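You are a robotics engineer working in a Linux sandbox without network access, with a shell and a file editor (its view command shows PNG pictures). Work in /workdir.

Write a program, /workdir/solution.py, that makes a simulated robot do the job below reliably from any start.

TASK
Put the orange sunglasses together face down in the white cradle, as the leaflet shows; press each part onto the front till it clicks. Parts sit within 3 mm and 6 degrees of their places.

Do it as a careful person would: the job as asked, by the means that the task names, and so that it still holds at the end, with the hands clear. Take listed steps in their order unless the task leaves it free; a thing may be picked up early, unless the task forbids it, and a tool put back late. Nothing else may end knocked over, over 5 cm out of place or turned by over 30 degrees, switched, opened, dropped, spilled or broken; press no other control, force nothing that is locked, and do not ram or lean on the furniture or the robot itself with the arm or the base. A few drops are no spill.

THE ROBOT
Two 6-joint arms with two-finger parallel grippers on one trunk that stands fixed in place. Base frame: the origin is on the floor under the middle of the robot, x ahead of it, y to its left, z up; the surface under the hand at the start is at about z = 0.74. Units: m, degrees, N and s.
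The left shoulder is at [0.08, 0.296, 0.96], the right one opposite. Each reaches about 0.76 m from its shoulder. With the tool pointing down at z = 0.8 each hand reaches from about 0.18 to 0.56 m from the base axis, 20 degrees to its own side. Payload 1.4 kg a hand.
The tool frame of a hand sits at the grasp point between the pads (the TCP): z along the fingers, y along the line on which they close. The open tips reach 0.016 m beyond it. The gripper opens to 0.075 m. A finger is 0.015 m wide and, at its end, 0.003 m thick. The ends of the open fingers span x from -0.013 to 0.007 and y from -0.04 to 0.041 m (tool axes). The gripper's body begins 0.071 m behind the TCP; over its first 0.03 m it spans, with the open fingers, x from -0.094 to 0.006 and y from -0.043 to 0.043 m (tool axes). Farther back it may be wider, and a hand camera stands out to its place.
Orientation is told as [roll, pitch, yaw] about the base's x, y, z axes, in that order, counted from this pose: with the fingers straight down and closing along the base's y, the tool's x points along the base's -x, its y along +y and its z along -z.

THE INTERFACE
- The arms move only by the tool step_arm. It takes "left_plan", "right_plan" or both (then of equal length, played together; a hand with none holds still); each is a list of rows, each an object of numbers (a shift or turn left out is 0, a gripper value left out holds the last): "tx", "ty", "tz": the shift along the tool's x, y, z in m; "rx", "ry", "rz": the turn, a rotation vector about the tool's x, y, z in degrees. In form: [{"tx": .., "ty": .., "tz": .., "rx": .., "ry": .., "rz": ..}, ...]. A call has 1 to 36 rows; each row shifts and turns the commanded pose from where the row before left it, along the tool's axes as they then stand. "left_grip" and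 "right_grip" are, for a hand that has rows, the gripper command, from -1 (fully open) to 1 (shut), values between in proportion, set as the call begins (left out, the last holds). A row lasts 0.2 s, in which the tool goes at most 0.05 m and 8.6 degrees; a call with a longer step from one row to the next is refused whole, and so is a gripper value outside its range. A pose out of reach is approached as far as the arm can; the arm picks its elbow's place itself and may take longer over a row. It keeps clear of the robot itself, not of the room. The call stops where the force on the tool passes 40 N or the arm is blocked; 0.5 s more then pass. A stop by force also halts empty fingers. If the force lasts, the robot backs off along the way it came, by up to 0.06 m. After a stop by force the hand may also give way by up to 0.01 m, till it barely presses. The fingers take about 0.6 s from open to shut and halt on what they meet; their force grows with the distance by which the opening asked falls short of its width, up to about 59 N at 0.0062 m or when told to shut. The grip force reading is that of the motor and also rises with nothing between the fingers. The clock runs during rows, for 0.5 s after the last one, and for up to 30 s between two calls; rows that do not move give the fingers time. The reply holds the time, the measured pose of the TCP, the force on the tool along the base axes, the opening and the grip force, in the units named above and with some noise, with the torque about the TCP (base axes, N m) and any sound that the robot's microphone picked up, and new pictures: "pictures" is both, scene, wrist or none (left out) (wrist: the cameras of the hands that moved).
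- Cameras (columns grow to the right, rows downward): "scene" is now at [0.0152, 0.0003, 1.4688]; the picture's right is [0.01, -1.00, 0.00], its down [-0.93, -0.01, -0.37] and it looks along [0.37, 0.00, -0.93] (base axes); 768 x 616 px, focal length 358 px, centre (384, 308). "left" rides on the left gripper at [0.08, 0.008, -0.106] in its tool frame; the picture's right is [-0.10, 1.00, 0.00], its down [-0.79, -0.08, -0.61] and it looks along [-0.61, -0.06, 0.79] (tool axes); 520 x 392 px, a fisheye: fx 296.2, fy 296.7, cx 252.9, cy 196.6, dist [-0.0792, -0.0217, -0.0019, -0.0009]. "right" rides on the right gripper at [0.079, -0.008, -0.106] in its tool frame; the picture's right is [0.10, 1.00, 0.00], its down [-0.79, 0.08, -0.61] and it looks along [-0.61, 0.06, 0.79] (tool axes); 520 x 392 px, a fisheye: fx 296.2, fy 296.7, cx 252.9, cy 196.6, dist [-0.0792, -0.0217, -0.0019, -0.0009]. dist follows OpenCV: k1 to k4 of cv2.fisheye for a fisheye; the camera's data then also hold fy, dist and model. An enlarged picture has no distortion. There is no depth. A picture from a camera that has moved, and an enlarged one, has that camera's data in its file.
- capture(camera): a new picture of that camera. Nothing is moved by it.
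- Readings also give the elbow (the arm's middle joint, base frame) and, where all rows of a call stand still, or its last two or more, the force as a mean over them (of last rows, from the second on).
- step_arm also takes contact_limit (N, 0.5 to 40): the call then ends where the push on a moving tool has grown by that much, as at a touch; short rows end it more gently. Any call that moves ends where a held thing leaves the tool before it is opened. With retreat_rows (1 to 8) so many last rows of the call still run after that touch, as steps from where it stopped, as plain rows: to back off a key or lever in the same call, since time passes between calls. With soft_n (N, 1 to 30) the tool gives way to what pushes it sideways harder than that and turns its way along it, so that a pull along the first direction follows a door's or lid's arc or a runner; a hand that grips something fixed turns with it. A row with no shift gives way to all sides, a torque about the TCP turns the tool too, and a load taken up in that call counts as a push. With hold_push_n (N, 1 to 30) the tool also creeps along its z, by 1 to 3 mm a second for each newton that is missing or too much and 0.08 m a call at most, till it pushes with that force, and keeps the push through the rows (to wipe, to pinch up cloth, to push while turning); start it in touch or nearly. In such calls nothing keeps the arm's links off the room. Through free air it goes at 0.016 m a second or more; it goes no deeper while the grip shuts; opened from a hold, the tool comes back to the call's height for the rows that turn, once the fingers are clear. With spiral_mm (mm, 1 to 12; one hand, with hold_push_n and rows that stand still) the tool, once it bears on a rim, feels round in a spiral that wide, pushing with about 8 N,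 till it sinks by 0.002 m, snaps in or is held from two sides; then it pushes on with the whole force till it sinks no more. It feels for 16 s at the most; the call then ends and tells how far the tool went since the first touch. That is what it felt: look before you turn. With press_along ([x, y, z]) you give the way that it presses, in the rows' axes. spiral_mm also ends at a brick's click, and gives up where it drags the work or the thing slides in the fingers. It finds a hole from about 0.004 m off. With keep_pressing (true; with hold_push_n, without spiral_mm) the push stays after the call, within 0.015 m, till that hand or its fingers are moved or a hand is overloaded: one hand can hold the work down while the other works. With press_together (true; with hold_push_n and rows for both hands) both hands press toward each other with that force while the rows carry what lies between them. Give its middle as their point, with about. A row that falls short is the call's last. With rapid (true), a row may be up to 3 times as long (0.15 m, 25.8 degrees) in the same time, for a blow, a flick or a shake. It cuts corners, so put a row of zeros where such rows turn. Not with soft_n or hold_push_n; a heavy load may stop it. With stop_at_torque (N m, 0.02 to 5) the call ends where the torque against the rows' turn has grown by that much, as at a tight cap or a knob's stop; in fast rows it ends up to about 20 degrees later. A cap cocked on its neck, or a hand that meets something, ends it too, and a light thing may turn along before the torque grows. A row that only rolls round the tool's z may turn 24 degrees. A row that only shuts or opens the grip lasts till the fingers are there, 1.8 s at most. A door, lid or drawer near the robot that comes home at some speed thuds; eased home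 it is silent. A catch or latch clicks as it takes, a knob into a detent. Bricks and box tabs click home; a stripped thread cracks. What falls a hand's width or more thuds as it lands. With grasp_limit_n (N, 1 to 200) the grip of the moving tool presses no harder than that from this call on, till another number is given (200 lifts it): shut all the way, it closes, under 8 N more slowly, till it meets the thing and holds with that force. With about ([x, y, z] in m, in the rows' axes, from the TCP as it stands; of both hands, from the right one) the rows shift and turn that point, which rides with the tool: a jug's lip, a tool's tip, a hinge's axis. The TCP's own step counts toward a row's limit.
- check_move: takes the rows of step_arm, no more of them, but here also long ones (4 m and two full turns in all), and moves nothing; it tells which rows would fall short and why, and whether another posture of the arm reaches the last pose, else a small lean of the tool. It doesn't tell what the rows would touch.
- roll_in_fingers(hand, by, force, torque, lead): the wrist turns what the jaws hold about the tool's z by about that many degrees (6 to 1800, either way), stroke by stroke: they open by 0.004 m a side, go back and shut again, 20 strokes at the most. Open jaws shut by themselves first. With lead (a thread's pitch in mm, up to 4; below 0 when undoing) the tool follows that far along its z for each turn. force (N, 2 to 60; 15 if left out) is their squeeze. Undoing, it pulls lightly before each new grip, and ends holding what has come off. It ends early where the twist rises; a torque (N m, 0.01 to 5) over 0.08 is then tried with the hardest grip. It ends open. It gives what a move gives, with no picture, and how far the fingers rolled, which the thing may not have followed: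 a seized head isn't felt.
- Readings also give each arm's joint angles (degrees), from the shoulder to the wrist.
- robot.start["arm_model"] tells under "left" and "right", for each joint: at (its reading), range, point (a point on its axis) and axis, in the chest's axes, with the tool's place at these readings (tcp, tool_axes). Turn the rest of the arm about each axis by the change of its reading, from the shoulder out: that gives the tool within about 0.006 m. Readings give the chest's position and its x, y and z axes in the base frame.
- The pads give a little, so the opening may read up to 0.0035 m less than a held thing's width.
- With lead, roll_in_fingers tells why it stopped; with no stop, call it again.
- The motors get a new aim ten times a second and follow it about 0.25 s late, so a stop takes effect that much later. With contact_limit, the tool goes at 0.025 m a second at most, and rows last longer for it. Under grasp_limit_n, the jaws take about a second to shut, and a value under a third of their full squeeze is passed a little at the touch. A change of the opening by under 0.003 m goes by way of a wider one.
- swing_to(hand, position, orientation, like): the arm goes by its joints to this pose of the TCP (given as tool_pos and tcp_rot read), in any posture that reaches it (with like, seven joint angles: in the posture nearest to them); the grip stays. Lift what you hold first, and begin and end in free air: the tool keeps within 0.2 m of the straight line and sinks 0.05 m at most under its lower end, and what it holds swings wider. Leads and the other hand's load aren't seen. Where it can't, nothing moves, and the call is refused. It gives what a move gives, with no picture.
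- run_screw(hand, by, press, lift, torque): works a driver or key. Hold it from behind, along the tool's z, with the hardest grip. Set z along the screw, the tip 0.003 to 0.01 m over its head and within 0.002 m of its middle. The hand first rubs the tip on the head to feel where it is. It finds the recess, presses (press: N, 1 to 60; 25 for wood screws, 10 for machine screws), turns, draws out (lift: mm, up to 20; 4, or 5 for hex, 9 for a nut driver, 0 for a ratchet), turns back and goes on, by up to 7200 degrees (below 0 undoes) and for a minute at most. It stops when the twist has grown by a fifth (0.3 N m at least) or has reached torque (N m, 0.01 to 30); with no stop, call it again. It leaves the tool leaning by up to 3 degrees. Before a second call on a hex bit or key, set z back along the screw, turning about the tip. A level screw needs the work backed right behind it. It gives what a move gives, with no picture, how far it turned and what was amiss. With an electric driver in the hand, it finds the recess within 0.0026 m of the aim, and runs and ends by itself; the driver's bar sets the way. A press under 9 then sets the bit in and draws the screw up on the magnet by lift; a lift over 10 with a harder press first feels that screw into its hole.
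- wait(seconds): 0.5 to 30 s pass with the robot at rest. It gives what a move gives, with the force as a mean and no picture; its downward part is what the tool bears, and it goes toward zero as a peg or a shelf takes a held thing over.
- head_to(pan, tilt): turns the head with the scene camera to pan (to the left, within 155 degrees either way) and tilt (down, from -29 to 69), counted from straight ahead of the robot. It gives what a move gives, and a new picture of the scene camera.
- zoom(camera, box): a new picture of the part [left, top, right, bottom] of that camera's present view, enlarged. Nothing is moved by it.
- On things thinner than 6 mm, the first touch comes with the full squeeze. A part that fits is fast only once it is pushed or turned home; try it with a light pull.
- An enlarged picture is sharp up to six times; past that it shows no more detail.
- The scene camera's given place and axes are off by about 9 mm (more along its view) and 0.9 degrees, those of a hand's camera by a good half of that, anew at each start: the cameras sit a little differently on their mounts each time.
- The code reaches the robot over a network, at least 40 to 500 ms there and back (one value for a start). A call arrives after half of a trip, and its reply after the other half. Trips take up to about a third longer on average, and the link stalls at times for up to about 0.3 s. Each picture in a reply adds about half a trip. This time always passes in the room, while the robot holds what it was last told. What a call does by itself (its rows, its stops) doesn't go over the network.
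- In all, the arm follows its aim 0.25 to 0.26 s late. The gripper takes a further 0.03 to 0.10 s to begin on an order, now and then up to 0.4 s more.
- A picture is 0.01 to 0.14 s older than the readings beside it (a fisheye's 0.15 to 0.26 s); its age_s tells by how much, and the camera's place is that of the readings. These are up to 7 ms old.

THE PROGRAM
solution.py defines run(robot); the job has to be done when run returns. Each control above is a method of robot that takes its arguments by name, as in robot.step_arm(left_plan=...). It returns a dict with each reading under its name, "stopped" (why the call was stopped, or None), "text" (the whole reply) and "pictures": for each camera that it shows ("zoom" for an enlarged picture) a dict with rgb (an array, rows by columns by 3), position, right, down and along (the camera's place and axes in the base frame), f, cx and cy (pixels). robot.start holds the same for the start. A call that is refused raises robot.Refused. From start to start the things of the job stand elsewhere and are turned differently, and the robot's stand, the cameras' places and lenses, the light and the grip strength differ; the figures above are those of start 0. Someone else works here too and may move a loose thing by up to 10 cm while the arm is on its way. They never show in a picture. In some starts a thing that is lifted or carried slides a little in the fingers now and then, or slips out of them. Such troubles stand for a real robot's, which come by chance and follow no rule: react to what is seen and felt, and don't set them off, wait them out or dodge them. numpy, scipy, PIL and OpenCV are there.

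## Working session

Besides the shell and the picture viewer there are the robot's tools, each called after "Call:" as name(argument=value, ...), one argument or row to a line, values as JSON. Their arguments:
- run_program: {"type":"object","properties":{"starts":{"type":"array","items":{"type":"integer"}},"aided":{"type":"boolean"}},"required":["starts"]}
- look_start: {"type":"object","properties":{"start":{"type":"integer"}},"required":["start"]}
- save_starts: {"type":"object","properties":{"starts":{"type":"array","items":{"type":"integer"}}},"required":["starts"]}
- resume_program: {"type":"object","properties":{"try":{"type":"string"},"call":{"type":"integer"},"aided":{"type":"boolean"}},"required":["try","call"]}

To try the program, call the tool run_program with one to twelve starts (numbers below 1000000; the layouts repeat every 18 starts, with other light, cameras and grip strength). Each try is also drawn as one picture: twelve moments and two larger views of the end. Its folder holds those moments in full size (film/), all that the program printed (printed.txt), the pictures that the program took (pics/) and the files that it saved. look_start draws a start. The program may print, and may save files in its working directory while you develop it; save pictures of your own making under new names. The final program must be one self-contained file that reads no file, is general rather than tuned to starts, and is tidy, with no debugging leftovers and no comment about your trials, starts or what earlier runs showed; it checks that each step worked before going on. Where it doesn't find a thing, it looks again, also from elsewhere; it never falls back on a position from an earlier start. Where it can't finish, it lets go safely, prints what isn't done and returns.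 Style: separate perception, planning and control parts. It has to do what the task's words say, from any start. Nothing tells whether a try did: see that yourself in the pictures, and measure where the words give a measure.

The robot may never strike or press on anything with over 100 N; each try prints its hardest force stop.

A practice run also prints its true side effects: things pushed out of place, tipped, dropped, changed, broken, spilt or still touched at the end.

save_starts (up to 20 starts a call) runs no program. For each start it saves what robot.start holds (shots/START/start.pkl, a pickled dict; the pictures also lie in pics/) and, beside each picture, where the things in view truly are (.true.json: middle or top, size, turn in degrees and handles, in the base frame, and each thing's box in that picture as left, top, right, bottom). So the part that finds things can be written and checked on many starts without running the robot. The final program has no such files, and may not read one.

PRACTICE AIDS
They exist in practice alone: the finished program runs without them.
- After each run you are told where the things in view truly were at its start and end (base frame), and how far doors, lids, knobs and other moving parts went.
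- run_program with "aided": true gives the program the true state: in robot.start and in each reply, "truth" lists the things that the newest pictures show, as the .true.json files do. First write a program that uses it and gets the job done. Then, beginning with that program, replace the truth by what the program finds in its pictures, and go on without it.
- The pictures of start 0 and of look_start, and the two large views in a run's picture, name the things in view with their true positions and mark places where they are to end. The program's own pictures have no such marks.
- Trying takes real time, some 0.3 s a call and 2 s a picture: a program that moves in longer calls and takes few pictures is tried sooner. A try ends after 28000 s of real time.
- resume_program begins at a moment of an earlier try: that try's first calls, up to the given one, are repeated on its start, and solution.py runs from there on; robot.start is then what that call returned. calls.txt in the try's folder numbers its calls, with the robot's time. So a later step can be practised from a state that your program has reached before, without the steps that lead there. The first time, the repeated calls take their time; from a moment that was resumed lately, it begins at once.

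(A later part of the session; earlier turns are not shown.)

```bash
cd /workdir && cat src/35_eye.py src/40_chain.py src/45_plan.py
```

```text
# ======================================================================================
# Perception: measuring with a hand's camera
# ======================================================================================

LEAST_FIELD = 0.075  # a closer look would show the shapes' flaws rather than more detail


class Work:
    """The cradle and what has been put together in it so far."""

    def __init__(self, cradle):
        self.cradle = cradle
        self.play = np.eye(4)  # how the front lies in the cradle
        self.fitted = []  # kinds and seats

    def place_of(self, seat):
        return self.cradle @ self.play @ seat

    def sights(self, view, place, hidden):
        """Sights of the cradle and of the front in it, for the cradle at a pose in the camera's frame."""
        if not self.fitted:
            return [(CRADLE.shape, view, hidden)]
        glazed = [np.sign(seat[0, 3]) for kind, seat in self.fitted if kind is LENS]
        front = front_shape([side for side in SIDES if side not in glazed], WALL_Z + 0.5, self.play)
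        parts = np.zeros_like(hidden)
        for kind, seat in self.fitted:
            if kind not in (FRONT, LENS):
                kind.shape.draw(view, place @ self.play @ seat, parts)
        hidden = hidden | widened(parts, view.focal / 120)
        return [(CRADLE.shape, view, front.draw(view, place, hidden.copy())), (front, view, hidden)]


class Eye:
    """The camera of a hand."""

    def __init__(self, robot, hand):
        self.robot, self.hand = robot, hand
        self.optics = View(robot.start["pictures"][hand.side])
        self.given_mount = inverse(hand.read_tool) @ self.optics.camera
        self.mount = self.given_mount
        self.balance = 1.0

    def capture(self):
        return View(self.robot.capture(camera=self.hand.side)["pictures"][self.hand.side], self.balance)

    def enlarge(self, points, margin):
        """An enlarged picture of points that are given in the base frame."""
        points = apply(inverse(self.hand.tool @ self.mount), points)
        least = LEAST_FIELD * self.optics.focal / np.linalg.norm(points.mean(0))
        box = self.optics.box_around(points, margin, max(least, 80))
        return View(self.robot.zoom(camera=self.hand.side, box=box)["pictures"]["zoom"], self.balance)

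    def balance_colours(self):
        self.balance = self.balance * self.capture().balance()

    def camera(self, view):
        """The true pose from which a picture was just taken."""
        return self.hand.chain.correction(self.hand.angles) @ view.camera @ inverse(self.given_mount) @ self.mount

    def covered(self, view, load=None):
        """A mask of what the gripper hides, and the load in it."""
        tool = inverse(self.mount)
        mask = finger_shape(self.hand.reading("opening") + 0.0005, whole=True).draw(view, tool)
        if load:
            load.kind.shape.draw(view, tool @ load.place, mask)
        return widened(mask, 2 + view.focal / 200)

    def finger_sight(self):
        """An enlarged picture of the fingertips as they stand, with their roots masked."""
        given = inverse(self.given_mount)
        tips = np.array([[0.007, -0.042, 0.016], [0.007, 0.042, 0.016], [0.007, 0.0, -0.024]])
        box = self.optics.box_around(apply(given, tips), 0.012, 80)
        view = View(self.robot.zoom(camera=self.hand.side, box=box)["pictures"]["zoom"])
        roots = np.zeros(view.size[::-1], np.uint8)
        roots[int(view.project(apply(given, tips[2]))[1]):] = 1
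        return finger_shape(self.hand.reading("opening")), view, roots

    def calibrate(self, sights):
        """Finds how the camera sits on the hand from sights of the fingers; tells whether it did."""
        given = inverse(self.given_mount)
        slack = (0.004,) * 3 + (0.006,) * 3
        first = acquire(sights[:1], given, 0.016, (0,), slack)
        fit = refine(sights, first.place, given, slack, (14, 10, 8, 5, 3, 3, 2))
        if fit.support > 0.6:
            self.mount = inverse(fit.place)
        return fit.support > 0.6

    def learn(self, view, fit, known, spread):
        """Corrects the arm's model by a fit of a thing whose pose is known within spread."""
        seen = self.camera(view) @ fit.place
        axes = np.kron(np.eye(2), seen[:3, :3])
        doubt = np.linalg.inv(fit.information / 10 + np.eye(6)) + np.diag(np.array(spread) ** 2)
        self.hand.chain.learn(self.hand.angles, seen, known, axes @ doubt @ axes.T)

    def locate(self, kind, expected, span, yaws=(0,)):
        """The pose of a part that stands level at its expected height, within span, or None."""
        view = self.enlarge(apply(expected, kind.shape.points), span + 0.008)
        camera = self.camera(view)
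        slack = (0.02, 0.02, 0.002, 0.01, 0.01, 0.02 if kind is TEMPLE else 0.3)
        fit = acquire([(kind.shape, view, self.covered(view))], inverse(camera) @ expected, span, yaws, slack, level=True)
        return camera @ fit.place if fit.support > 0.55 and fit.count > 40 else None

    def fit_work(self, view, work, hidden, span, tilt):
        """The fit of the cradle with what is in it, or None. It corrects the arm's model, too."""
        expected = inverse(self.camera(view)) @ work.cradle
        slack = (0.02, 0.02, 0.003 + span / 4, tilt, tilt, 0.2)
        yaws = (0,) if span < 0.02 else (-8, -4, 0, 4, 8)
        rough = acquire(work.sights(view, expected, hidden)[::-1], expected, span, yaws, slack, len(yaws) // 2 + 1)
        fit = refine(work.sights(view, rough.place, hidden), rough.place, expected, slack, (4, 3, 2, 2))
        if fit.support < 0.55 or fit.count < 80:
            return None
        self.before = tw(inverse(expected) @ fit.place)
        self.learn(view, fit, work.cradle, (0.003, 0.003, 0.002, 0.005, 0.005, 0.01))
        return fit

    def locate_work(self, work, load=None, span=0.012, tilt=0.015):
        """The pose of the cradle as this hand sees it, or None."""
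        view = self.capture()
        fit = self.fit_work(view, work, self.covered(view, load), span, tilt)
        return fit and self.camera(view) @ fit.place

    def inspect(self, work, kind, seat):
        """How a part lies in the frame of its seat, or None if it isn't near. Updates the front's play."""
        view = self.enlarge(apply(work.cradle, CRADLE.shape.points), 0.008)
        hidden = self.covered(view)
        fit = self.fit_work(view, work, hidden, 0.012, 0.02)
        if fit is None:
            return None
        if work.fitted:
            walls, front = work.sights(view, fit.place, hidden)
            fit = refine([walls], fit.place, fit.place, (0.002, 0.002, 0.002, 0.01, 0.01, 0.02), (3, 2))
            lying = refine([front], fit.place, fit.place, (0.002, 0.002, 1e-4, 1e-3, 1e-3, 0.03), (4, 3, 2))
            work.play = inverse(fit.place) @ lying.place @ work.play
            note('play', round(lying.support, 2), tw(work.play))
        seated = self.camera(view) @ fit.place @ work.play @ seat
        close = self.enlarge(apply(seated, kind.shape.points), 0.012)
        seated = inverse(self.camera(close)) @ seated
        part = acquire([(kind.seated_shape, close, self.covered(close))], seated, 0.012, (-8, 0, 8),
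                       (0.01, 0.01, 0.004, 0.05, 0.05, 0.2))
        note('part', round(part.support, 2), tw(inverse(seated) @ part.place))
        return inverse(seated) @ part.place if part.support > 0.45 else None

    def measure_load(self, load, slack):
        """The fit, in the tool's frame, of the part in the fingers."""
        view = self.enlarge(apply(self.hand.tool @ load.place, load.kind.shape.points), 0.01)
        fit = acquire([(load.kind.shape, view, self.covered(view))], inverse(self.mount) @ load.place,
                      0.006, (0,), slack, keep=1)
        fit.place = self.mount @ fit.place
        return fit

# ======================================================================================
# Planning: the arm's kinematics
# ======================================================================================

JOINTS = [0, 1, 3, 4, 5, 6]  # the third of the seven readings is a dummy
JOINT_MARGIN, LEAST_ELBOW_BEND, EASY_ELBOW_BEND = 3.0, 22.0, 58.0


class Chain:
    """Forward and inverse kinematics of one arm, for many postures at a time.

    Its errors are what the hand camera has shown so far: an offset of each joint (radians)
    and a level shift between the arm and the scene camera (metres).
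    """

    def __init__(self, start, side):
        model = start["arm_model"][side]
        chest = pose(np.array(start["chest axes"]).T, start["chest position"])
        self.zero = np.array(model["at"])[JOINTS]
        self.limits = np.array(model["range"])[JOINTS].T + [[JOINT_MARGIN], [-JOINT_MARGIN]]
        self.limits[0, 2] = LEAST_ELBOW_BEND
        self.points = apply(chest, np.array(model["point"])[JOINTS])
        self.axes = unit(np.array(model["axis"])[JOINTS] @ chest[:3, :3].T)
        tool = chest @ pose(np.array(model["tool_axes"]).T, model["tcp"])
        self.tool = pose(Rotation.from_matrix(tool[:3, :3]).as_matrix(), tool[:3, 3])
        self.errors = np.zeros(8)
        self.doubt = np.diag(np.r_[np.radians([1, 1, 1.5, 3, 3, 3]), 0.015, 0.015] ** 2)

    def forward(self, angles, as_read=False):
        """Tool poses, and their twists per radian of each joint, for rows of joint angles."""
        angles = np.atleast_2d(angles)
        errors = self.errors * (not as_read)
        link = np.tile(shift(*errors[6:]), (len(angles), 1, 1))
        axes, points = [], []
        for axis, point, change in zip(self.axes, self.points, (np.radians(angles - self.zero) + errors[:6]).T):
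            axes.append(link[:, :3, :3] @ axis)
            points.append(link[:, :3, :3] @ point + link[:, :3, 3])
            joint = np.tile(np.eye(4), (len(angles), 1, 1))
            joint[:, :3, :3] = Rotation.from_rotvec(change[:, None] * axis).as_matrix()
            joint[:, :3, 3] = point - joint[:, :3, :3] @ point
            link = link @ joint
        tools = link @ self.tool
        axes, points = np.stack(axes, 1), np.stack(points, 1)
        jacobians = np.concatenate([np.cross(axes, tools[:, None, :3, 3] - points), axes], 2)
        return tools, jacobians.transpose(0, 2, 1)

    def solve(self, goals):
        """Joint angles for tool poses, and whether each pose is reached."""
        goals = np.reshape(goals, (-1, 4, 4))
        outward = goals[:, :2, 3] - self.points[0, :2]
        bearing = np.degrees(np.arctan2(outward[:, 1], outward[:, 0]))
        heading = np.degrees(np.arctan2(-goals[:, 0, 1], goals[:, 1, 1]))
        angles = np.tile([0.0, 35, 95, 45, 90, 0], (len(goals), 1))
        angles[:, [0, 5]] = np.c_[bearing, wrap(bearing - heading)] * self.axes[0, 2]
        for _ in range(30):
            angles = np.clip(angles, *self.limits)
            tools, jacobians = self.forward(angles)
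            turns = Rotation.from_matrix(goals[:, :3, :3] @ tools[:, :3, :3].transpose(0, 2, 1)).as_rotvec()
            errors = np.c_[goals[:, :3, 3] - tools[:, :3, 3], turns]
            reached = np.abs(errors).max(1) < 3e-4
            if reached.all():
                break
            transposed = jacobians.transpose(0, 2, 1)
            steps = np.linalg.solve(transposed @ jacobians + 2e-5 * np.eye(6), transposed @ errors[..., None])
            steps = np.degrees(steps[..., 0])
            angles = angles + steps * np.minimum(1, 20 / (np.abs(steps).max(1, keepdims=True) + 1e-9))
        return np.clip(angles, *self.limits), reached

    def correction(self, angles):
        """What turns the tool's pose as read into its true pose, near this posture."""
        return self.forward(angles)[0][0] @ inverse(self.forward(angles, as_read=True)[0][0])

    def learn(self, angles, seen, known, spread):
        """Updates the errors from a thing seen at one pose that is known, within spread, at another."""
        (tool,), (jacobian,) = self.forward(angles)
        jacobian[:3] += np.cross(jacobian[3:].T, seen[:3, 3] - tool[:3, 3]).T
        slopes = np.c_[jacobian, np.eye(6)[:, :2]]
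        miss = np.r_[known[:3, 3] - seen[:3, 3], rotation_vector(known @ inverse(seen))]
        expected = slopes @ self.doubt @ slopes.T + spread
        expected += np.diag(np.maximum(miss ** 2 / 4 - np.diag(expected), 0) * 20)  # disbelieves outliers
        gain = self.doubt @ slopes.T @ np.linalg.inv(expected)
        self.errors = self.errors + gain @ miss
        self.doubt = self.doubt - gain @ slopes @ self.doubt + np.diag([0.003] * 6 + [0.001] * 2) ** 2

# ======================================================================================
# Planning: grips and routes
# ======================================================================================

DOWN = pose([[0, -1, 0], [-1, 0, 0], [0, 0, -1]])  # the tool over a part, its camera toward the part's -y
FINGER_CORNER = np.array([0.007, 0.0, 0.016])  # the lowest corner of a leaning fingertip
CLUTTER_Z = TABLE_Z + 0.04  # all but the temples and the leaflet lie under this height
LIFT = 0.028
FULL_OPENING = 0.0752


class Step:
    """A part to put in: its seat on the front, how deep it goes in, and the height where it hangs free."""

    def __init__(self, kind, x, y, z, depth, hover):
        self.kind, self.seat = kind, shift(x * MM, y * MM, z * MM)
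        self.depth, self.hover = depth * MM, hover * MM
        self.name = {1: "right ", 0: "", -1: "left "}[np.sign(x)] + kind.name


STEPS = [Step(FRONT, 0, 0, 0, WALL_Z, 7),
         *[Step(LENS, side * LENS_X, 0, LEDGE_Z, FACE_Z - LEDGE_Z, 14) for side in SIDES],
         Step(PAD, 0, 11.5, FACE_Z, 6, 10),
         Step(BAR, 0, 26, FACE_Z, 6, 16),
         *[Step(TEMPLE, -side * 67.5, 15, SOCKET_Z, TANG, 14) for side in SIDES]]


def raised(place, height):
    return shift(z=height) @ place


class Grip:
    """A way to hold a part: the tool's pose in the part's frame, and the openings (metres)."""

    def __init__(self, heading, lean, forward, height, width, clearance, standoff=0.045):
        self.heading, self.lean = heading, lean
        self.width, self.opening = width * MM, (width + 2 * clearance) * MM
        self.tool = (turn("z", heading) @ shift(0, forward * MM, height * MM) @ DOWN
                     @ turn("y", -lean) @ shift(*-FINGER_CORNER))
        self.standoff = self.tool @ shift(z=-standoff)


def grips_of(kind, lean):
    """The grips on a kind of part, with the fingers leaning away from the hand's camera."""
    sin, cos = np.sin(np.radians(lean)), np.cos(np.radians(lean))
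    if kind is FRONT and lean <= 25:  # by the bridge, through the rims
        return [Grip(heading, lean, 0.15 * lean - 7, 0.3, 21, 6) for heading in (0, 180)]
    if kind is LENS and lean <= 25:  # by its long edges
        return [Grip(heading, lean, 0.1 * lean - 7.5, 0.8, 41, 6) for heading in (90, -90)]
    if kind is PAD and lean <= 40:  # by its body, short of the legs
        return [Grip(0, lean, 9 * sin / cos - 4, 3.5, 12.9, 7), Grip(180, lean, -8, 3.5, 12.9, 9)]
    if kind is BAR and lean <= 40:  # beside its middle, where the nose pad leaves room
        return [Grip(heading, lean, 9 + 9.5 * sin / cos, 3.5, 9, 7) for heading in (90, -90)]
    if kind is TEMPLE and lean >= 10:  # as low as its hook allows
        return [Grip(heading, lean, 8 * sin - 7 * cos, 74 - 7 * sin - 8 * cos, 4.7, 13, 0.085)
                for heading in (0, 180)]
    return []


class Load:
    """A part in the fingers: its pose in the tool's frame, the grip, and the opening that holds it."""

    def __init__(self, kind, place, grip, width):
        self.kind, self.place, self.grip, self.width = kind, place, grip, width

    def squared(self):
        """The pose with the part's flat sides laid against the pads."""
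        if self.kind in (FRONT, LENS):
            return self.place
        ideal, pinch = inverse(self.grip.tool), self.grip.tool @ shift(*FINGER_CORNER)
        off = to_twist(shift(*-FINGER_CORNER) @ self.place @ pinch) * [1, 0, 1, 0, 1, 0]
        return shift(*FINGER_CORNER) @ from_twist(off) @ shift(*-FINGER_CORNER) @ ideal

    def box(self):
        points = apply(self.place, self.kind.shape.points)
        return np.array([points.min(0), points.max(0)])


def hand_boxes(opening):
    """Boxes round the fingertips, the fingers, the body, the wrist and the camera (tool frame)."""
    half = opening / 2
    return [np.array(box) for box in (
        [[-0.015, -half - 0.005, 0.005], [0.008, half + 0.005, 0.016]],
        [[-0.035, -half - 0.010, -0.015], [0.008, half + 0.010, 0.005]],
        [[-0.075, -half - 0.025, -0.058], [0.008, half + 0.025, -0.015]],
        [[-0.096, -0.050, -0.280], [0.012, 0.050, -0.056]],
        [[0.012, -0.025, -0.135], [0.105, 0.025, -0.088]])]


def corners_of(box):
    return np.array([[x, y, z] for x in box[:, 0] for y in box[:, 1] for z in box[:, 2]])


def leaflet_points(foot):
    across, up = np.meshgrid(np.linspace(-0.5, 0.5, 22), np.linspace(0, 1, 15))
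    points = np.stack([across * LEAFLET_WIDTH, up * LEAFLET_DEPTH / 2, up * LEAFLET_HEIGHT], -1)
    return apply(foot, points.reshape(-1, 3))


def gap_to(obstacles, tools, boxes):
    """For each pose of the tool, the least distance from its boxes to the obstacles' points."""
    gaps = np.ones(len(tools))
    if len(obstacles):
        local = ((obstacles[None] - tools[:, None, :3, 3]) @ tools[:, :3, :3]).astype(np.float32)
        for low, high in np.float32(boxes):
            outside = np.maximum(np.maximum(low - local, local - high), 0)
            gaps = np.minimum(gaps, np.sqrt(np.einsum("tpc,tpc->tp", outside, outside).min(1)))
    return gaps


def height_to_spare(tools, boxes):
    """How far the boxes keep over the low things, but for a cone round each end of the way."""
    corners = np.vstack([corners_of(box) for box in boxes])
    paths = corners @ tools[:, :3, :3].transpose(0, 2, 1) + tools[:, None, :3, 3]
    floor = np.full(paths.shape[:2], CLUTTER_Z + 0.012)
    for end in (paths[0], paths[-1]):
        away = np.linalg.norm(paths[..., :2] - end[:, :2], axis=2)
        floor = np.minimum(floor, end[:, 2] - 0.003 + 1.2 * np.maximum(away - 0.015, 0))
    return (paths[..., 2] - floor).min()


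def between(postures, step):
    """Postures along straight lines through the given ones, at most step degrees apart."""
    legs = [np.linspace(a, b, int(np.abs(b - a).max() / step) + 2)[1:] for a, b in zip(postures, postures[1:])]
    return np.vstack([postures[0], *legs])


def plan_route(chain, start, goal, boxes, obstacles):
    """The lowest way from one posture to another that keeps clear of everything, or None."""
    def detour(part, shoulder, elbow):
        return np.clip(start + part * (goal - start) + [0, -shoulder, elbow, shoulder - elbow, 0, 0], *chain.limits)

    routes = [[start, goal]] + [[start, detour(ease, shoulder, elbow), detour(1 - ease, shoulder, elbow), goal]
                                for shoulder, elbow in DETOURS for ease in (0.15, 0.0)]
    ends = gap_to(obstacles, chain.forward([start, goal])[0], boxes)
    for wanted in (0.03, 0.012):
        for route in routes:
            tools = chain.forward(between(route, 2.0))[0]
            from_ends = np.linalg.norm(tools[:, None, :3, 3] - tools[[0, -1], :3, 3], axis=2)
            needed = np.minimum(wanted, (0.7 * ends + 0.3 * from_ends).min(1))
            if height_to_spare(tools, boxes) >= 0 and np.all(gap_to(obstacles, tools, boxes) >= needed):
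                return route
    return None


DETOURS = sorted(((shoulder, elbow) for shoulder in (2, 5, 8, 12, 18, 26, 36, 48) for elbow in (-12, 0, 10, 22, 36, 52)),
                 key=lambda item: item[0] + 0.3 * abs(item[1] - 0.5 * item[0]))


def strain_of(chain, tools, opening, obstacles):
    """How awkward each pose of the tool is for the arm, in degrees; infinite where it won't do.

    A nearly straight elbow counts as awkward, as the arm then stops less exactly.
    """
    flat = tools.reshape(-1, 4, 4)
    angles, reached = chain.solve(flat)
    spare = np.minimum(angles - chain.limits[0], chain.limits[1] - angles).min(1)
    strain = np.maximum(0, 8 - spare) + 0.7 * np.maximum(0, EASY_ELBOW_BEND - angles[:, 2])
    reached[reached] = gap_to(obstacles, flat[reached], hand_boxes(opening)) > 0.012
    return np.where(reached, strain, np.inf).reshape(tools.shape[:-2])


class Transfer:
    """A hand and a grip that can take a part from one pose to another."""

    def __init__(self, hand, grip, source, cost):
        self.hand, self.grip, self.source, self.cost = hand, grip, source, cost


def plan_transfer(hands, kind, source, target, obstacles):
    """The most upright transfer that is within reach and clear of the obstacles, or None."""
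    options = [(grip, source @ turn("z", flip)) for lean in range(0, 55, 5) for grip in grips_of(kind, lean)
               for flip in range(0, 360, kind.period)]
    tools = np.array([[tool for place in (start, target)
                       for tool in (place @ grip.tool, raised(place @ grip.tool, LIFT), place @ grip.standoff)]
                      for grip, start in options])
    transfers = []
    for hand in hands:
        strains = strain_of(hand.chain, tools, options[0][0].opening, obstacles)
        costs = 0.4 * strains[:, :3].max(1) + strains[:, 3:].max(1)
        transfers += [Transfer(hand, grip, start, grip.lean + cost)
                      for (grip, start), cost in zip(options, costs) if np.isfinite(cost)]
    return min(transfers, key=lambda transfer: transfer.cost, default=None)


def plan_viewpoint(chain, point, obstacles, headings=(0, 25, -25, 50, -50, 90, -90)):
    """A pose of the tool from which its camera sees a point past the open fingertips, or None."""
    outward = point[:2] - chain.points[0, :2]
    bearing = np.degrees(np.arctan2(outward[1], outward[0]))
    tools = np.array([shift(*point) @ turn("z", bearing - 90 + heading) @ DOWN @ turn("y", -lean) @ shift(-0.01, 0, -0.085)
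                      for lean in range(0, 45, 10) for heading in headings])
    usable = np.isfinite(strain_of(chain, tools, FULL_OPENING + 0.03, obstacles))
    return tools[np.argmax(usable)] if usable.any() else None
```

```bash
cd /workdir && cat src/50_hand.py src/60_job.py; cat dev/hook.py
```

```text
# ======================================================================================
# Control: one arm with its gripper
# ======================================================================================

STILL = {"tz": 0.0}
SWING = np.array([1.4, 0, 0, 0, 1.4, 1.4])  # takes up the play and friction of the joints that a lift leaves alone


class Trouble(Exception):
    """A step did not work out; the job looks again and retries."""


def row_between(start, end):
    step = inverse(start) @ end
    return dict(zip(("tx", "ty", "tz", "rx", "ry", "rz"),
                    map(float, np.r_[step[:3, 3], np.degrees(rotation_vector(step))])))


def rows_between(start, end, step):
    """Rows along a straight line, each at most step metres long."""
    twist = to_twist(inverse(start) @ end)
    count = int(max(np.linalg.norm(twist[:3]) / step, np.linalg.norm(twist[3:]) / (3 * step))) + 1
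    places = [start @ from_twist(twist * part) for part in np.linspace(0, 1, count + 1)]
    return [row_between(a, b) for a, b in zip(places, places[1:])]


class Hand:
    """Moves one tool. Poses are true ones, as far as the chain's errors are known."""

    def __init__(self, robot, side):
        self.robot, self.side = robot, side
        self.chain = Chain(robot.start, side)
        self.reply = robot.start
        self.eye = Eye(robot, self)
        self.load = None
        self.clicks = 0

    def reading(self, name):
        return self.reply[f"{self.side}_{name}"]

    @property
    def angles(self):
        return np.array(self.reading("joint angles"))[JOINTS]

    @property
    def read_tool(self):
        rotation = Rotation.from_euler("xyz", self.reading("tcp_rot"), degrees=True).as_matrix()
        return pose(rotation @ np.diag([-1.0, 1.0, -1.0]), self.reading("tool_pos"))

    @property
    def tool(self):
        return self.chain.correction(self.angles) @ self.read_tool

    def as_read(self, goal):
        return inverse(self.chain.correction(self.chain.solve(goal)[0])) @ goal

    def play(self, rows, opening=None, **options):
        """Runs rows till they end or the robot stops them; tells why it stopped."""
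        if opening is not None:
            options[f"{self.side}_grip"] = float(np.clip(1 - 2 * opening / FULL_OPENING, -1, 1))
        for first in range(0, len(rows), 36):
            self.reply = self.robot.step_arm(**{f"{self.side}_plan": rows[first:first + 36]}, **options)
            self.clicks += sum(line.startswith("heard") and ("snap" in line or "click" in line)
                               for line in self.reply["text"].splitlines())
            if self.reply["stopped"]:
                break
        return self.reply["stopped"]

    def play_freely(self, rows, **options):
        stopped = self.play(rows, **options)
        if stopped:
            raise Trouble(f"the {self.side} hand was stopped: {stopped}")

    def follow(self, route, opening=None):
        """Goes through postures."""
        tools = self.chain.forward(between(route, 3.5), as_read=True)[0]
        rows = [row for a, b in zip(tools, tools[1:]) for row in rows_between(a, b, 0.045)]
        self.play_freely(rows + [STILL] * 2, opening=opening)

    def glide(self, *goals, step=0.008):
        """Goes along straight lines."""
        places = [self.read_tool] + [self.as_read(goal) for goal in goals]
        self.play_freely([row for a, b in zip(places, places[1:]) for row in rows_between(a, b, step)] + [STILL] * 2)

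    def swoop(self, aim, rise):
        """Comes down on a pose briskly and from the same side in every joint, so that friction repeats."""
        top = self.as_read(raised(aim, rise))
        angles = self.chain.solve(raised(aim, rise))[0]
        here, aside = self.chain.forward(np.vstack([angles, angles + SWING]), as_read=True)[0]
        aside = top @ inverse(here) @ aside
        over = raised(self.read_tool, max(0.0, top[2, 3] - self.read_tool[2, 3]))
        return self.play(rows_between(self.read_tool, over, 0.012) + rows_between(over, aside, 0.02) + [STILL]
                         + rows_between(aside, top, 0.02) + [STILL]
                         + rows_between(top, self.as_read(aim), 0.004) + [STILL] * 2)

    def aim_for(self, goal, gain):
        """A pose that makes up for that part of the present miss of a goal."""
        return self.tool @ from_twist(gain * to_twist(inverse(self.tool) @ goal))

    def miss(self, goal, point=(0, 0, 0)):
        """How far a point of the tool lies beside where it would be at a goal."""
        return np.linalg.norm((apply(self.tool, point) - apply(goal, point))[:2])

    def settle(self, goal, rise=0.014, tolerance=0.001):
        """Comes down on a goal till the readings agree with it."""
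        for gain in (1.0, 1.0, 0.7, 0.6):
            self.swoop(self.aim_for(goal, gain), rise)
            if self.miss(goal) < tolerance and abs(self.tool[2, 3] - goal[2, 3]) < 1.5 * tolerance:
                break

    def open_to(self, opening):
        self.play([STILL] * 4, opening=opening)

    def shut(self, force):
        self.play([STILL] * 8, opening=0.0, grasp_limit_n=force)
        return self.reading("opening")

    def press(self, force, rows=8, **options):
        """Pushes straight down."""
        down = (-UP @ self.tool[:3, :3]).tolist()
        return self.play([STILL] * rows, hold_push_n=force, press_along=down, **options)

# ======================================================================================
# Control: the job
# ======================================================================================

ATTEMPTS = 1
GRIP_FORCE = 40
TOP, MOUTH = 0.026, 0.004


class Job:
    """Takes the leaflet's steps one by one, checking each."""

    def __init__(self, robot):
        self.hands = [Hand(robot, side) for side in ("left", "right")]
        self.parks = {hand: hand.chain.solve(shift(0.22, side * 0.5, 0.96) @ turn("z", -90) @ DOWN)[0][0]
                      for hand, side in zip(self.hands, SIDES)}
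        self.scene = Scene(robot)
        self.work = None
        self.loose_temples = []
        self.busy = None  # the hand that is out over the table

    # ---- getting about

    def obstacles(self, but=None):
        """Points on the tall things."""
        temples = self.loose_temples + [self.work.place_of(seat) for kind, seat in self.work.fitted if kind is TEMPLE]
        clouds = [apply(place, TEMPLE.shape.points[::20]) for place in temples
                  if but is None or np.linalg.norm(place[:3, 3] - but[:3, 3]) > 0.03]
        return np.vstack([leaflet_points(self.scene.leaflet), *clouds])

    def move(self, hand, angles, opening=None):
        boxes = hand_boxes(max(opening or 0, hand.reading("opening"))) + ([hand.load.box()] if hand.load else [])
        route = plan_route(hand.chain, hand.angles, angles, boxes, self.obstacles())
        if route is None:
            raise Trouble(f"the {hand.side} hand has no free way")
        hand.follow(route, opening)

    def park(self):
        if self.busy:
            self.move(self.busy, self.parks[self.busy])
            self.busy = None

    def travel(self, hand, goal, opening=None):
        if self.busy is not hand:
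            self.park()
        self.busy = hand
        self.move(hand, hand.chain.solve(goal)[0][0], opening)

    def view_work(self, hand):
        viewpoint = plan_viewpoint(hand.chain, self.work.cradle[:3, 3], self.obstacles())
        if viewpoint is None:
            raise Trouble(f"the {hand.side} hand can't look at the cradle")
        self.travel(hand, viewpoint, FULL_OPENING)

    # ---- looking

    def prepare(self):
        """Clears the view, and learns where the cradle is and how the arms and cameras err."""
        for hand in self.hands:
            hand.follow([hand.angles, self.parks[hand]])
        for hand in self.hands:
            sights = []
            for opening in (FULL_OPENING, 0.038, 0.012):
                hand.open_to(opening)
                sights.append(hand.eye.finger_sight())
            calibrated = hand.eye.calibrate(sights)
            note('calib', calibrated, tw(inverse(hand.eye.given_mount) @ hand.eye.mount))
        self.scene.look()
        self.work = Work(self.scene.find(CRADLE)[0])
        self.loose_temples = self.scene.find(TEMPLE, 2)
        note('cradle', pw(self.work.cradle))
        for hand in self.hands[::-1]:
            self.view_work(hand)
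            hand.eye.balance_colours()
            for span, tilt in ((0.05, 0.06), (0.012, 0.03)):
                seen = hand.eye.locate_work(self.work, None, span, tilt)
            note('cradle', pw(seen), np.round(hand.chain.errors * np.r_[[57.3] * 6, 1e3, 1e3], 1))

    def find_loose(self, kind):
        """The poses of the parts of a kind that are not yet fitted."""
        def in_cradle(point):
            return np.all(np.abs(apply(inverse(self.work.cradle), point)[:2]) < [0.085, 0.05])

        self.park()
        self.scene.look()
        count = sum(step.kind is kind for step in STEPS) - sum(fitted is kind for fitted, _ in self.work.fitted)
        found = self.scene.find(kind, count, in_cradle)
        if kind is TEMPLE:
            self.loose_temples = found
        note('found', [pw(place) for place in found])
        return sorted(found, key=lambda place: -place[1, 3])

    # ---- handling a part

    def pick(self, kind, transfer):
        hand, grip, place = transfer.hand, transfer.grip, transfer.source

        def locate(span, yaws=(0,)):
            expected = shift(*place[:2, 3], transfer.source[2, 3]) @ turn("z", yaw_of(place))
            seen = hand.eye.locate(kind, expected, span, yaws)
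            if seen is None:
                raise Trouble(f"the {kind.name} is not where it was")
            note('seen', pw(seen), tw(inverse(seen @ grip.tool) @ hand.tool))
            return seen

        self.travel(hand, place @ grip.standoff, grip.opening)
        if kind is TEMPLE:
            place = locate(0.025)
            hand.settle(place @ grip.standoff, tolerance=0.0015)
            place = locate(0.006)
            hand.glide(place @ grip.tool)
            place = locate(0.006)
            hand.glide(place @ grip.tool)
        else:
            place = locate(0.025, (-8, -4, 0, 4, 8))
            hand.settle(raised(place @ grip.tool, 0.014), tolerance=0.0015)
            place = locate(0.006)
            hand.swoop(place @ grip.tool, 0.028)
            if hand.miss(place @ grip.tool) > 0.0015 or abs((hand.tool - place @ grip.tool)[2, 3]) > 0.001:
                hand.settle(place @ grip.tool, 0.028)
        place = locate(0.004)
        tool = hand.tool
        width = hand.shut(GRIP_FORCE)
        if abs(width + 0.001 - grip.width) > 0.003:
            raise Trouble(f"the fingers missed the {kind.name}")
        load = hand.load = Load(kind, inverse(tool) @ place, grip, width)
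        load.place = load.squared()
        hand.glide(raised(hand.tool, LIFT))
        self.loose_temples = [other for other in self.loose_temples
                              if kind is not TEMPLE or np.linalg.norm(other[:3, 3] - place[:3, 3]) > 0.04]
        fit = hand.eye.measure_load(load, (0.002, 0.002, 0.001, 0.015, 0.015, 0.003 if kind is TEMPLE else 0.05))
        note('held', width, round(fit.support, 2), tw(inverse(load.place) @ fit.place), tw(grip.tool @ fit.place))
        load.place = fit.place

    def check_load(self, hand):
        """Makes sure that the part is still held, and follows it if it has slid."""
        load = hand.load
        if hand.reading("opening") < load.width - 0.002:
            hand.load = None
            raise Trouble(f"the {load.kind.name} slipped out")
        fit = hand.eye.measure_load(load, (0.003, 0.003, 0.003, 0.03, 0.03, 0.05))
        note('check', round(fit.support, 2), tw(inverse(load.place) @ fit.place))

    def align(self, hand, step):
        """Rehearses the way down to the seat in free air; gives the tool's aim and the seat's pose."""
        load = hand.load
        self.travel(hand, raised(self.work.place_of(step.seat) @ inverse(load.place), LIFT))
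        self.check_load(hand)
        height, hits = step.hover, 0
        for look in range(7):
            cradle = hand.eye.locate_work(self.work, load)
            if cradle is None:
                raise Trouble("the cradle is not to be seen")
            target = cradle @ self.work.play @ step.seat
            goal = raised(target @ inverse(load.place), height)
            miss = hand.miss(goal, load.place[:3, 3]) if look else 1.0
            note('hover', hand.eye.before, tw(inverse(target) @ hand.tool @ load.place))
            aim = raised(hand.aim_for(goal, 1.0 if miss > 0.001 else 0.6), -height)
            if miss < 0.0006 and height == step.depth + MOUTH:
                break
            if miss < 0.0012:
                height = step.depth + MOUTH
            hand.swoop(raised(aim, height), TOP - height)
        note('elbow', hand.angles[2])
        return aim, target

    def insert(self, hand, step, aim, target):
        """Lowers the load into its seat, presses it home if the grip allows that, and lets go."""
        load = hand.load
        off = lambda: tw(inverse(target) @ hand.tool @ load.place)
        height = 0.0003 if step.kind in (FRONT, LENS) else step.depth - 0.003
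        hand.swoop(raised(aim, height), TOP - height)
        note('down', off(), hand.reading('ft_force'))
        if step.kind not in (FRONT, LENS):
            near = apply(target, load.kind.shape.points[load.kind.shape.points[:, 2] < .015])
            hand.eye.enlarge(near, .015)
            for force in (5, 12, 18):
                hand.press(force)
                note('press', force, off(), hand.reading('ft_force'), hand.clicks)
                if hand.clicks or step.kind is TEMPLE and off()[2] > 5.5:
                    break
            if not hand.clicks:
                hand.eye.enlarge(near, .015)
                hand.press(18, spiral_mm=4)
                note('spiral', off(), hand.reply['text'].split('first touch')[-1][:30], hand.reply['stopped'][28:70], hand.clicks)
            hand.eye.enlarge(near, .015)
        hand.open_to(load.width + (0.02 if step.kind is TEMPLE else 0.007))
        hand.load = None
        hand.glide(target @ load.grip.standoff if step.kind is TEMPLE else raised(hand.tool, LIFT))

    def press_home(self, hand, step, target, grip):
        """Presses on the middle of a part with the shut fingertips."""
        top = step.kind.shape.points[:, 2].max() / MM + 0.6
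        touch = target @ Grip(grip.heading, grip.lean, -5, top, 0, 0).tool
        hand.open_to(0.0)
        hand.settle(raised(touch, 0.006), tolerance=0.0015)
        for force in (5, 10, 16):
            hand.press(force)
            note('finger', force, tw(inverse(touch) @ hand.tool), hand.reading('ft_force'), hand.clicks)
            if hand.clicks:
                break
        hand.glide(raised(hand.tool, LIFT))

    def attempt(self, step):
        sources = self.find_loose(step.kind)
        if not sources:
            raise Trouble(f"no {step.kind.name} is to be seen")
        transfer = plan_transfer(self.hands, step.kind, sources[0], self.work.place_of(step.seat),
                                 self.obstacles(sources[0]))
        if transfer is None:
            raise Trouble(f"the {step.kind.name} is out of reach")
        hand = transfer.hand
        note('==', step.name, hand.side, 'lean', transfer.grip.lean)
        self.pick(step.kind, transfer)
        aim, target = self.align(hand, step)
        hand.clicks = 0
        self.insert(hand, step, aim, target)
        if step.kind in (LENS, PAD, BAR) and not hand.clicks:
            self.press_home(hand, step, target, transfer.grip)
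        if step.kind is TEMPLE: self.work.fitted.append((step.kind, step.seat))
        self.view_work(hand)
        lies = hand.eye.inspect(self.work, step.kind, step.seat)
        if step.kind is FRONT:
            self.work.play = shift(*lies[:2, 3]) @ turn("z", yaw_of(lies))
        if step.kind is not TEMPLE: self.work.fitted.append((step.kind, step.seat))

    def do(self):
        self.prepare()
        for step in STEPS:
            self.attempt(step)
        self.park()


def run(robot):
    Job(robot).do()

# ---------------------------------------------------------------- development only
import pickle as _pk, time as _tm, traceback as _tb
from PIL import Image as _Im
_FITS=[];_N=[0];_T0=[0]
def tw(M): return np.round(to_twist(M)*[1e3,1e3,1e3,57.3,57.3,57.3],1)
def pw(M): return f"({M[0,3]*1e3:.1f},{M[1,3]*1e3:.1f},{M[2,3]*1e3:.1f} yaw {yaw_of(M):.1f} tilt {tilt_of(M):.1f})"
class _Proxy:
    def __init__(s,r): s._r=r;s.start=r.start;s.Refused=r.Refused;s.truth=r.start.get('truth');s.log=open('trace.txt','w')
    def __getattr__(s,n):
        f=getattr(s._r,n)
        def g(**k):
            r=f(**k);_N[0]+=1
            for c,p in (r.get('pictures') or {}).items(): p['tag']=f'p{_T0[0]}';_T0[0]+=1
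            if r.get('truth'): s.truth=r['truth']
            if n not in('zoom','capture','head_to'):
                sd='left' if 'left_plan' in k else 'right'
                extra=[l for l in r['text'].split('\n') if not l.startswith(('left_','right_','time_s','chest','head','truth','left joints','right joints'))]
                print(_N[0],n,sd,{a:(len(b) if a.endswith('plan') else np.round(b,2).tolist()) for a,b in k.items()},'t',r['time_s'],r.get(sd+'_tool_pos'),r.get(sd+'_ft_force'),r.get(sd+'_opening'),r.get(sd+'_grip_force'),r['stopped'],extra,file=s.log,flush=True)
            return r
        return g
_vi=View.__init__
def _vinit(s,p,*a): _vi(s,p,*a);s.gain=a[0] if a else 1.0;s.tag=p.get('tag','000')
View.__init__=_vinit
_refine=refine;_acquire=acquire;_depth=[0]
def _record(sights,fit,prior,slack):
    ims=[]
    for v in {id(x[1]):x[1] for x in sights}.values():
        im=np.clip(v.rgb,0,255).astype(np.uint8).copy()
        for sh,vv,h in sights:
            if vv is v:
                px,_=v.project_edges(*sh.contour_points(fit.place,sh.contour(v,fit.place,h)))
                for u in px: cv2.circle(im,tuple(np.round(u*8).astype(int)),6,(0,255,255),-1,cv2.LINE_AA,3)
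        cv2.putText(im,f'{len(_FITS)} {v.tag} {fit.support:.2f} {fit.count} {np.round(getattr(fit,"swells",np.zeros(1))*1e3,2)}',(4,24),0,.8,(255,255,0),2);ims.append(im)
    w=sum(i.shape[1] for i in ims);out=np.zeros((max(i.shape[0] for i in ims),w,3),np.uint8);x=0
    for i in ims: out[:i.shape[0],x:x+i.shape[1]]=i;x+=i.shape[1]
    _Im.fromarray(out).save(f'fit_{len(_FITS):03d}.jpg',quality=88)
    _FITS.append(dict(tags=[x[1].tag for x in sights],tones=[x[0].tone for x in sights],gain=[x[1].gain for x in sights],place=fit.place,prior=prior,slack=slack,swells=getattr(fit,"swells",None),support=fit.support,count=fit.count,hidden=[None if x[2] is None else np.packbits(x[2]>0) for x in sights]))
def refine(sights,place,prior,slack,*a,**k):
    f=_refine(sights,place,prior,slack,*a,**k)
    if not _depth[0]:_record(sights,f,prior,slack)
    return f
def acquire(sights,place,span,yaws,slack,*a,**k):
    _depth[0]+=1
    try: f=_acquire(sights,place,span,yaws,slack,*a,**k)
    finally:_depth[0]-=1
    _record(sights,f,place,slack);return f
_run=run
def run(robot):
    try: _run(_Proxy(robot))
    except Exception: print(_tb.format_exc());_b.print(_tb.format_exc()[-200:])
    finally: _pk.dump(_FITS,open('fits.pkl','wb'))
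    if robot.start.get('truth'):
        for t in robot.head_to(pan=0,tilt=57)['truth']:
            if t['name'] in('frame front','sun lens','nose pad','brow bar','temple arm'): print('END',t['name'],t['centre'],t['yaw'],t['tilt'])
import builtins as _b
_LOG=[]
def print(*a,file=None,**k):
    if not _LOG:_LOG.append(open("log.txt","w"))
    _b.print(*a,file=file or _LOG[0],flush=True)
def note(*a):
    if a[0] is None: a[1].swells=a[2];return
    print(f'[{_N[0]} f{len(_FITS)-1} p{_T0[0]-1}]',*a)
```

```bash
cd /workdir && cat dev/lib.py dev/ed.py dev/show.sh dev/t6.py dev/fits.py dev/exp4.py
```

```text
import sys,pickle,json,glob,os
for f in sorted(glob.glob('/workdir/src/[0-8]*.py')): exec(compile(open(f).read(),f,'exec'))
from PIL import Image
sys.path.insert(0,'/workdir/dev');from sheet import sheet
def flat(c,yaw): return shift(*c)@turn('z',yaw)
def load(path,gain=1.0):
    j=json.load(open(path[:-4]+'.json'));j['rgb']=np.array(Image.open(path).convert('RGB'));return View(j,gain)
def overlay(view,shape,place,hidden=None,im=None,col=(0,255,255),up=1):
    if im is None: im=cv2.resize(np.clip(view.rgb,0,255).astype(np.uint8),None,fx=up,fy=up,interpolation=cv2.INTER_CUBIC)
    ch=shape.contour(view,place,hidden);px,_=view.project_edges(*shape.contour_points(place,ch))
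    for u in (px+.5)*up-.5: cv2.circle(im,tuple(np.round(u*8).astype(int)),5,col,-1,cv2.LINE_AA,3)
    return im
def truth(s): return json.load(open(glob.glob(f'/workdir/shots/{s}/pics/*scene.true.json')[0]))['things']
def start(s): return pickle.load(open(f'/workdir/shots/{s}/start.pkl','rb'))
def tw(M): return np.round(to_twist(M)*[1e3,1e3,1e3,57.3,57.3,57.3],1)
def pics(run):
    d=glob.glob(f'/workdir/runs/{run}*')[0]
    return sorted(glob.glob(f'{d}/pics/*.png'),key=lambda f:int(f.split('/')[-1].split('_')[0]))[3:]
def fits(run): return pickle.load(open(glob.glob(f'/workdir/runs/{run}*')[0]+'/fits.pkl','rb'))
def mask_of(f,i,v): return None if f['hidden'][i] is None else np.unpackbits(f['hidden'][i])[:v.size[0]*v.size[1]].reshape(v.size[::-1])
def note(*a):
    if a[0] is None: a[1].swells=a[2]
def sub(f,a,b,n=1):
    f=f if '/' in f else [g for g in __import__('glob').glob('/workdir/src/*.py') if f in g][0]
    s=open(f).read();assert s.count(a)>=1,(f,a[:80]);open(f,'w').write(s.replace(a,b) if n==0 else s.replace(a,b,n))
def block(f,start,end,new):
    """replaces from the text start up to (not including) the text end"""
    f=f if '/' in f else [g for g in __import__('glob').glob('/workdir/src/*.py') if f in g][0]
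    s=open(f).read();i=s.index(start);j=len(s) if end is None else s.index(end,i+1);open(f,'w').write(s[:i]+new+s[j:])
#!/bin/bash
# show.sh RUN_start pattern
sed -e 's/  */ /g; s/\[ /[/g; s/ \]/]/g' /workdir/runs/$1/log.txt | grep -E "${2:-.}" | cut -c1-${3:-170}
exec(open('/workdir/dev/lib.py').read())
out=[]
for run in ('017_start0','017_start2','017_start4','017_start5','014_start4','016_start0'):
    P=[p for p in pics(run) if 'scene' in p]
    class R:
        def head_to(s,**k):
            j=json.load(open(P[-1][:-4]+'.json'));j['rgb']=np.array(Image.open(P[-1]).convert('RGB'));return {'pictures':{'scene':j}}
    S=Scene(R());S.look();im=np.clip(S.view.rgb,0,255).astype(np.uint8);im[~S.masks['bare'],0]=255
    for r,c in ((.05,(0,255,0)),(.07,(0,0,255))):
        for p in S.free_spots(r): cv2.circle(im,tuple(S.view.project(apply(inverse(S.view.camera),p)).astype(int)),4 if r<.06 else 2,c,-1)
    out.append(im[150:550,124:644])
Image.fromarray(np.vstack([np.hstack(out[:3]),np.hstack(out[3:])])).save('pics/t1.png')
import sys,glob
from PIL import Image
d=glob.glob(f'/workdir/runs/{sys.argv[1]}*')[0];h=int(sys.argv[2]);W=1560
ims=[Image.open(f'{d}/fit_{int(a):03d}.jpg' if a.isdigit() else sorted(glob.glob(f'{d}/pics/*.png'),key=lambda f:int(f.split('/')[-1].split('_')[0]))[3:][int(a[1:])]).convert('RGB') for a in sys.argv[3:]]
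ims=[i.resize((i.width*h//i.height,h),Image.LANCZOS) for i in ims]
x=y=0;pos=[]
for i in ims:
    if x+i.width>W:x=0;y+=h
    pos.append((x,y));x+=i.width
o=Image.new('RGB',(max(p[0]+i.width for p,i in zip(pos,ims)),y+h))
for p,i in zip(pos,ims):o.paste(i,p)
o.save('/workdir/pics/t1.png')
def run(robot):
    job=Job(robot)
    for hand in job.hands: hand.follow([hand.angles, job.parks[hand]])
    def swoop(hand,aim,rise,swing,step=0.004):
        top = hand.as_read(raised(aim, rise))
        angles = hand.chain.solve(raised(aim, rise))[0]
        here, aside = hand.chain.forward(np.vstack([angles, angles + swing]), as_read=True)[0]
        aside = top @ inverse(here) @ aside
        over = raised(hand.read_tool, max(0.0, top[2, 3] - hand.read_tool[2, 3]))
        hand.play(rows_between(hand.read_tool, over, 0.012) + rows_between(over, aside, 0.02) + [STILL]
                         + rows_between(aside, top, 0.02) + [STILL]
                         + rows_between(top, hand.as_read(aim), step) + [STILL] * 2)
    L,R=job.hands
    # the swoop is relative to the reading, so repeat it with aim = present pose + dz
    for hand,x,y,head,lean in ((L,.45,.05,-90,5),(L,.41,.1,-90,0),(R,.45,.0,-90,15),(R,.42,.06,-90,30),(R,.44,.05,0,20)):
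        goal=shift(x,y,.93)@turn('z',head)@DOWN@turn('y',-lean)
        goal[2,3]=0.775+0.13*(1) if False else 0.84
        a,ok=hand.chain.solve(goal)
        for h in job.hands:
            if h is not hand and np.abs(h.angles-job.parks[h]).max()>5:
                up=h.chain.solve(raised(h.tool,.12))[0][0];h.follow([h.angles,up,job.parks[h]])
        hand.follow([hand.angles,hand.chain.solve(raised(goal,.1))[0][0],a[0]])
        print('posture',hand.side,ok,np.round(a[0],1))
        for name,sw in (('base',SWING),('all+',np.array([1.4,-1,1.4,-1.4,1.4,1.4])),('all-',np.array([1.4,-1,-1.4,1.4,1.4,1.4]))):
            for var in ('sametop','samelen','cont'):
                out=[]
                for rep in range(2):
                    for k in range(2): swoop(hand,hand.tool if k else hand.aim_for(goal,1.),.0199,sw)
                    t0=hand.tool;a0=hand.angles
                    if var=='sametop': swoop(hand,raised(t0,-.004),.0239,sw)
                    elif var=='samelen': swoop(hand,raised(t0,-.004),.0199,sw)
                    else: hand.play([row_between(t0,raised(t0,-.004))]+[STILL]*2)
                    ideal=hand.chain.solve(raised(t0,-.004))[0][0]-hand.chain.solve(t0)[0][0]
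                    out.append(f"{np.round((hand.tool-t0)[:3,3]*1e3,1)} {np.round(hand.angles-a0-ideal,1)}")
                print(name,var,*out)
```

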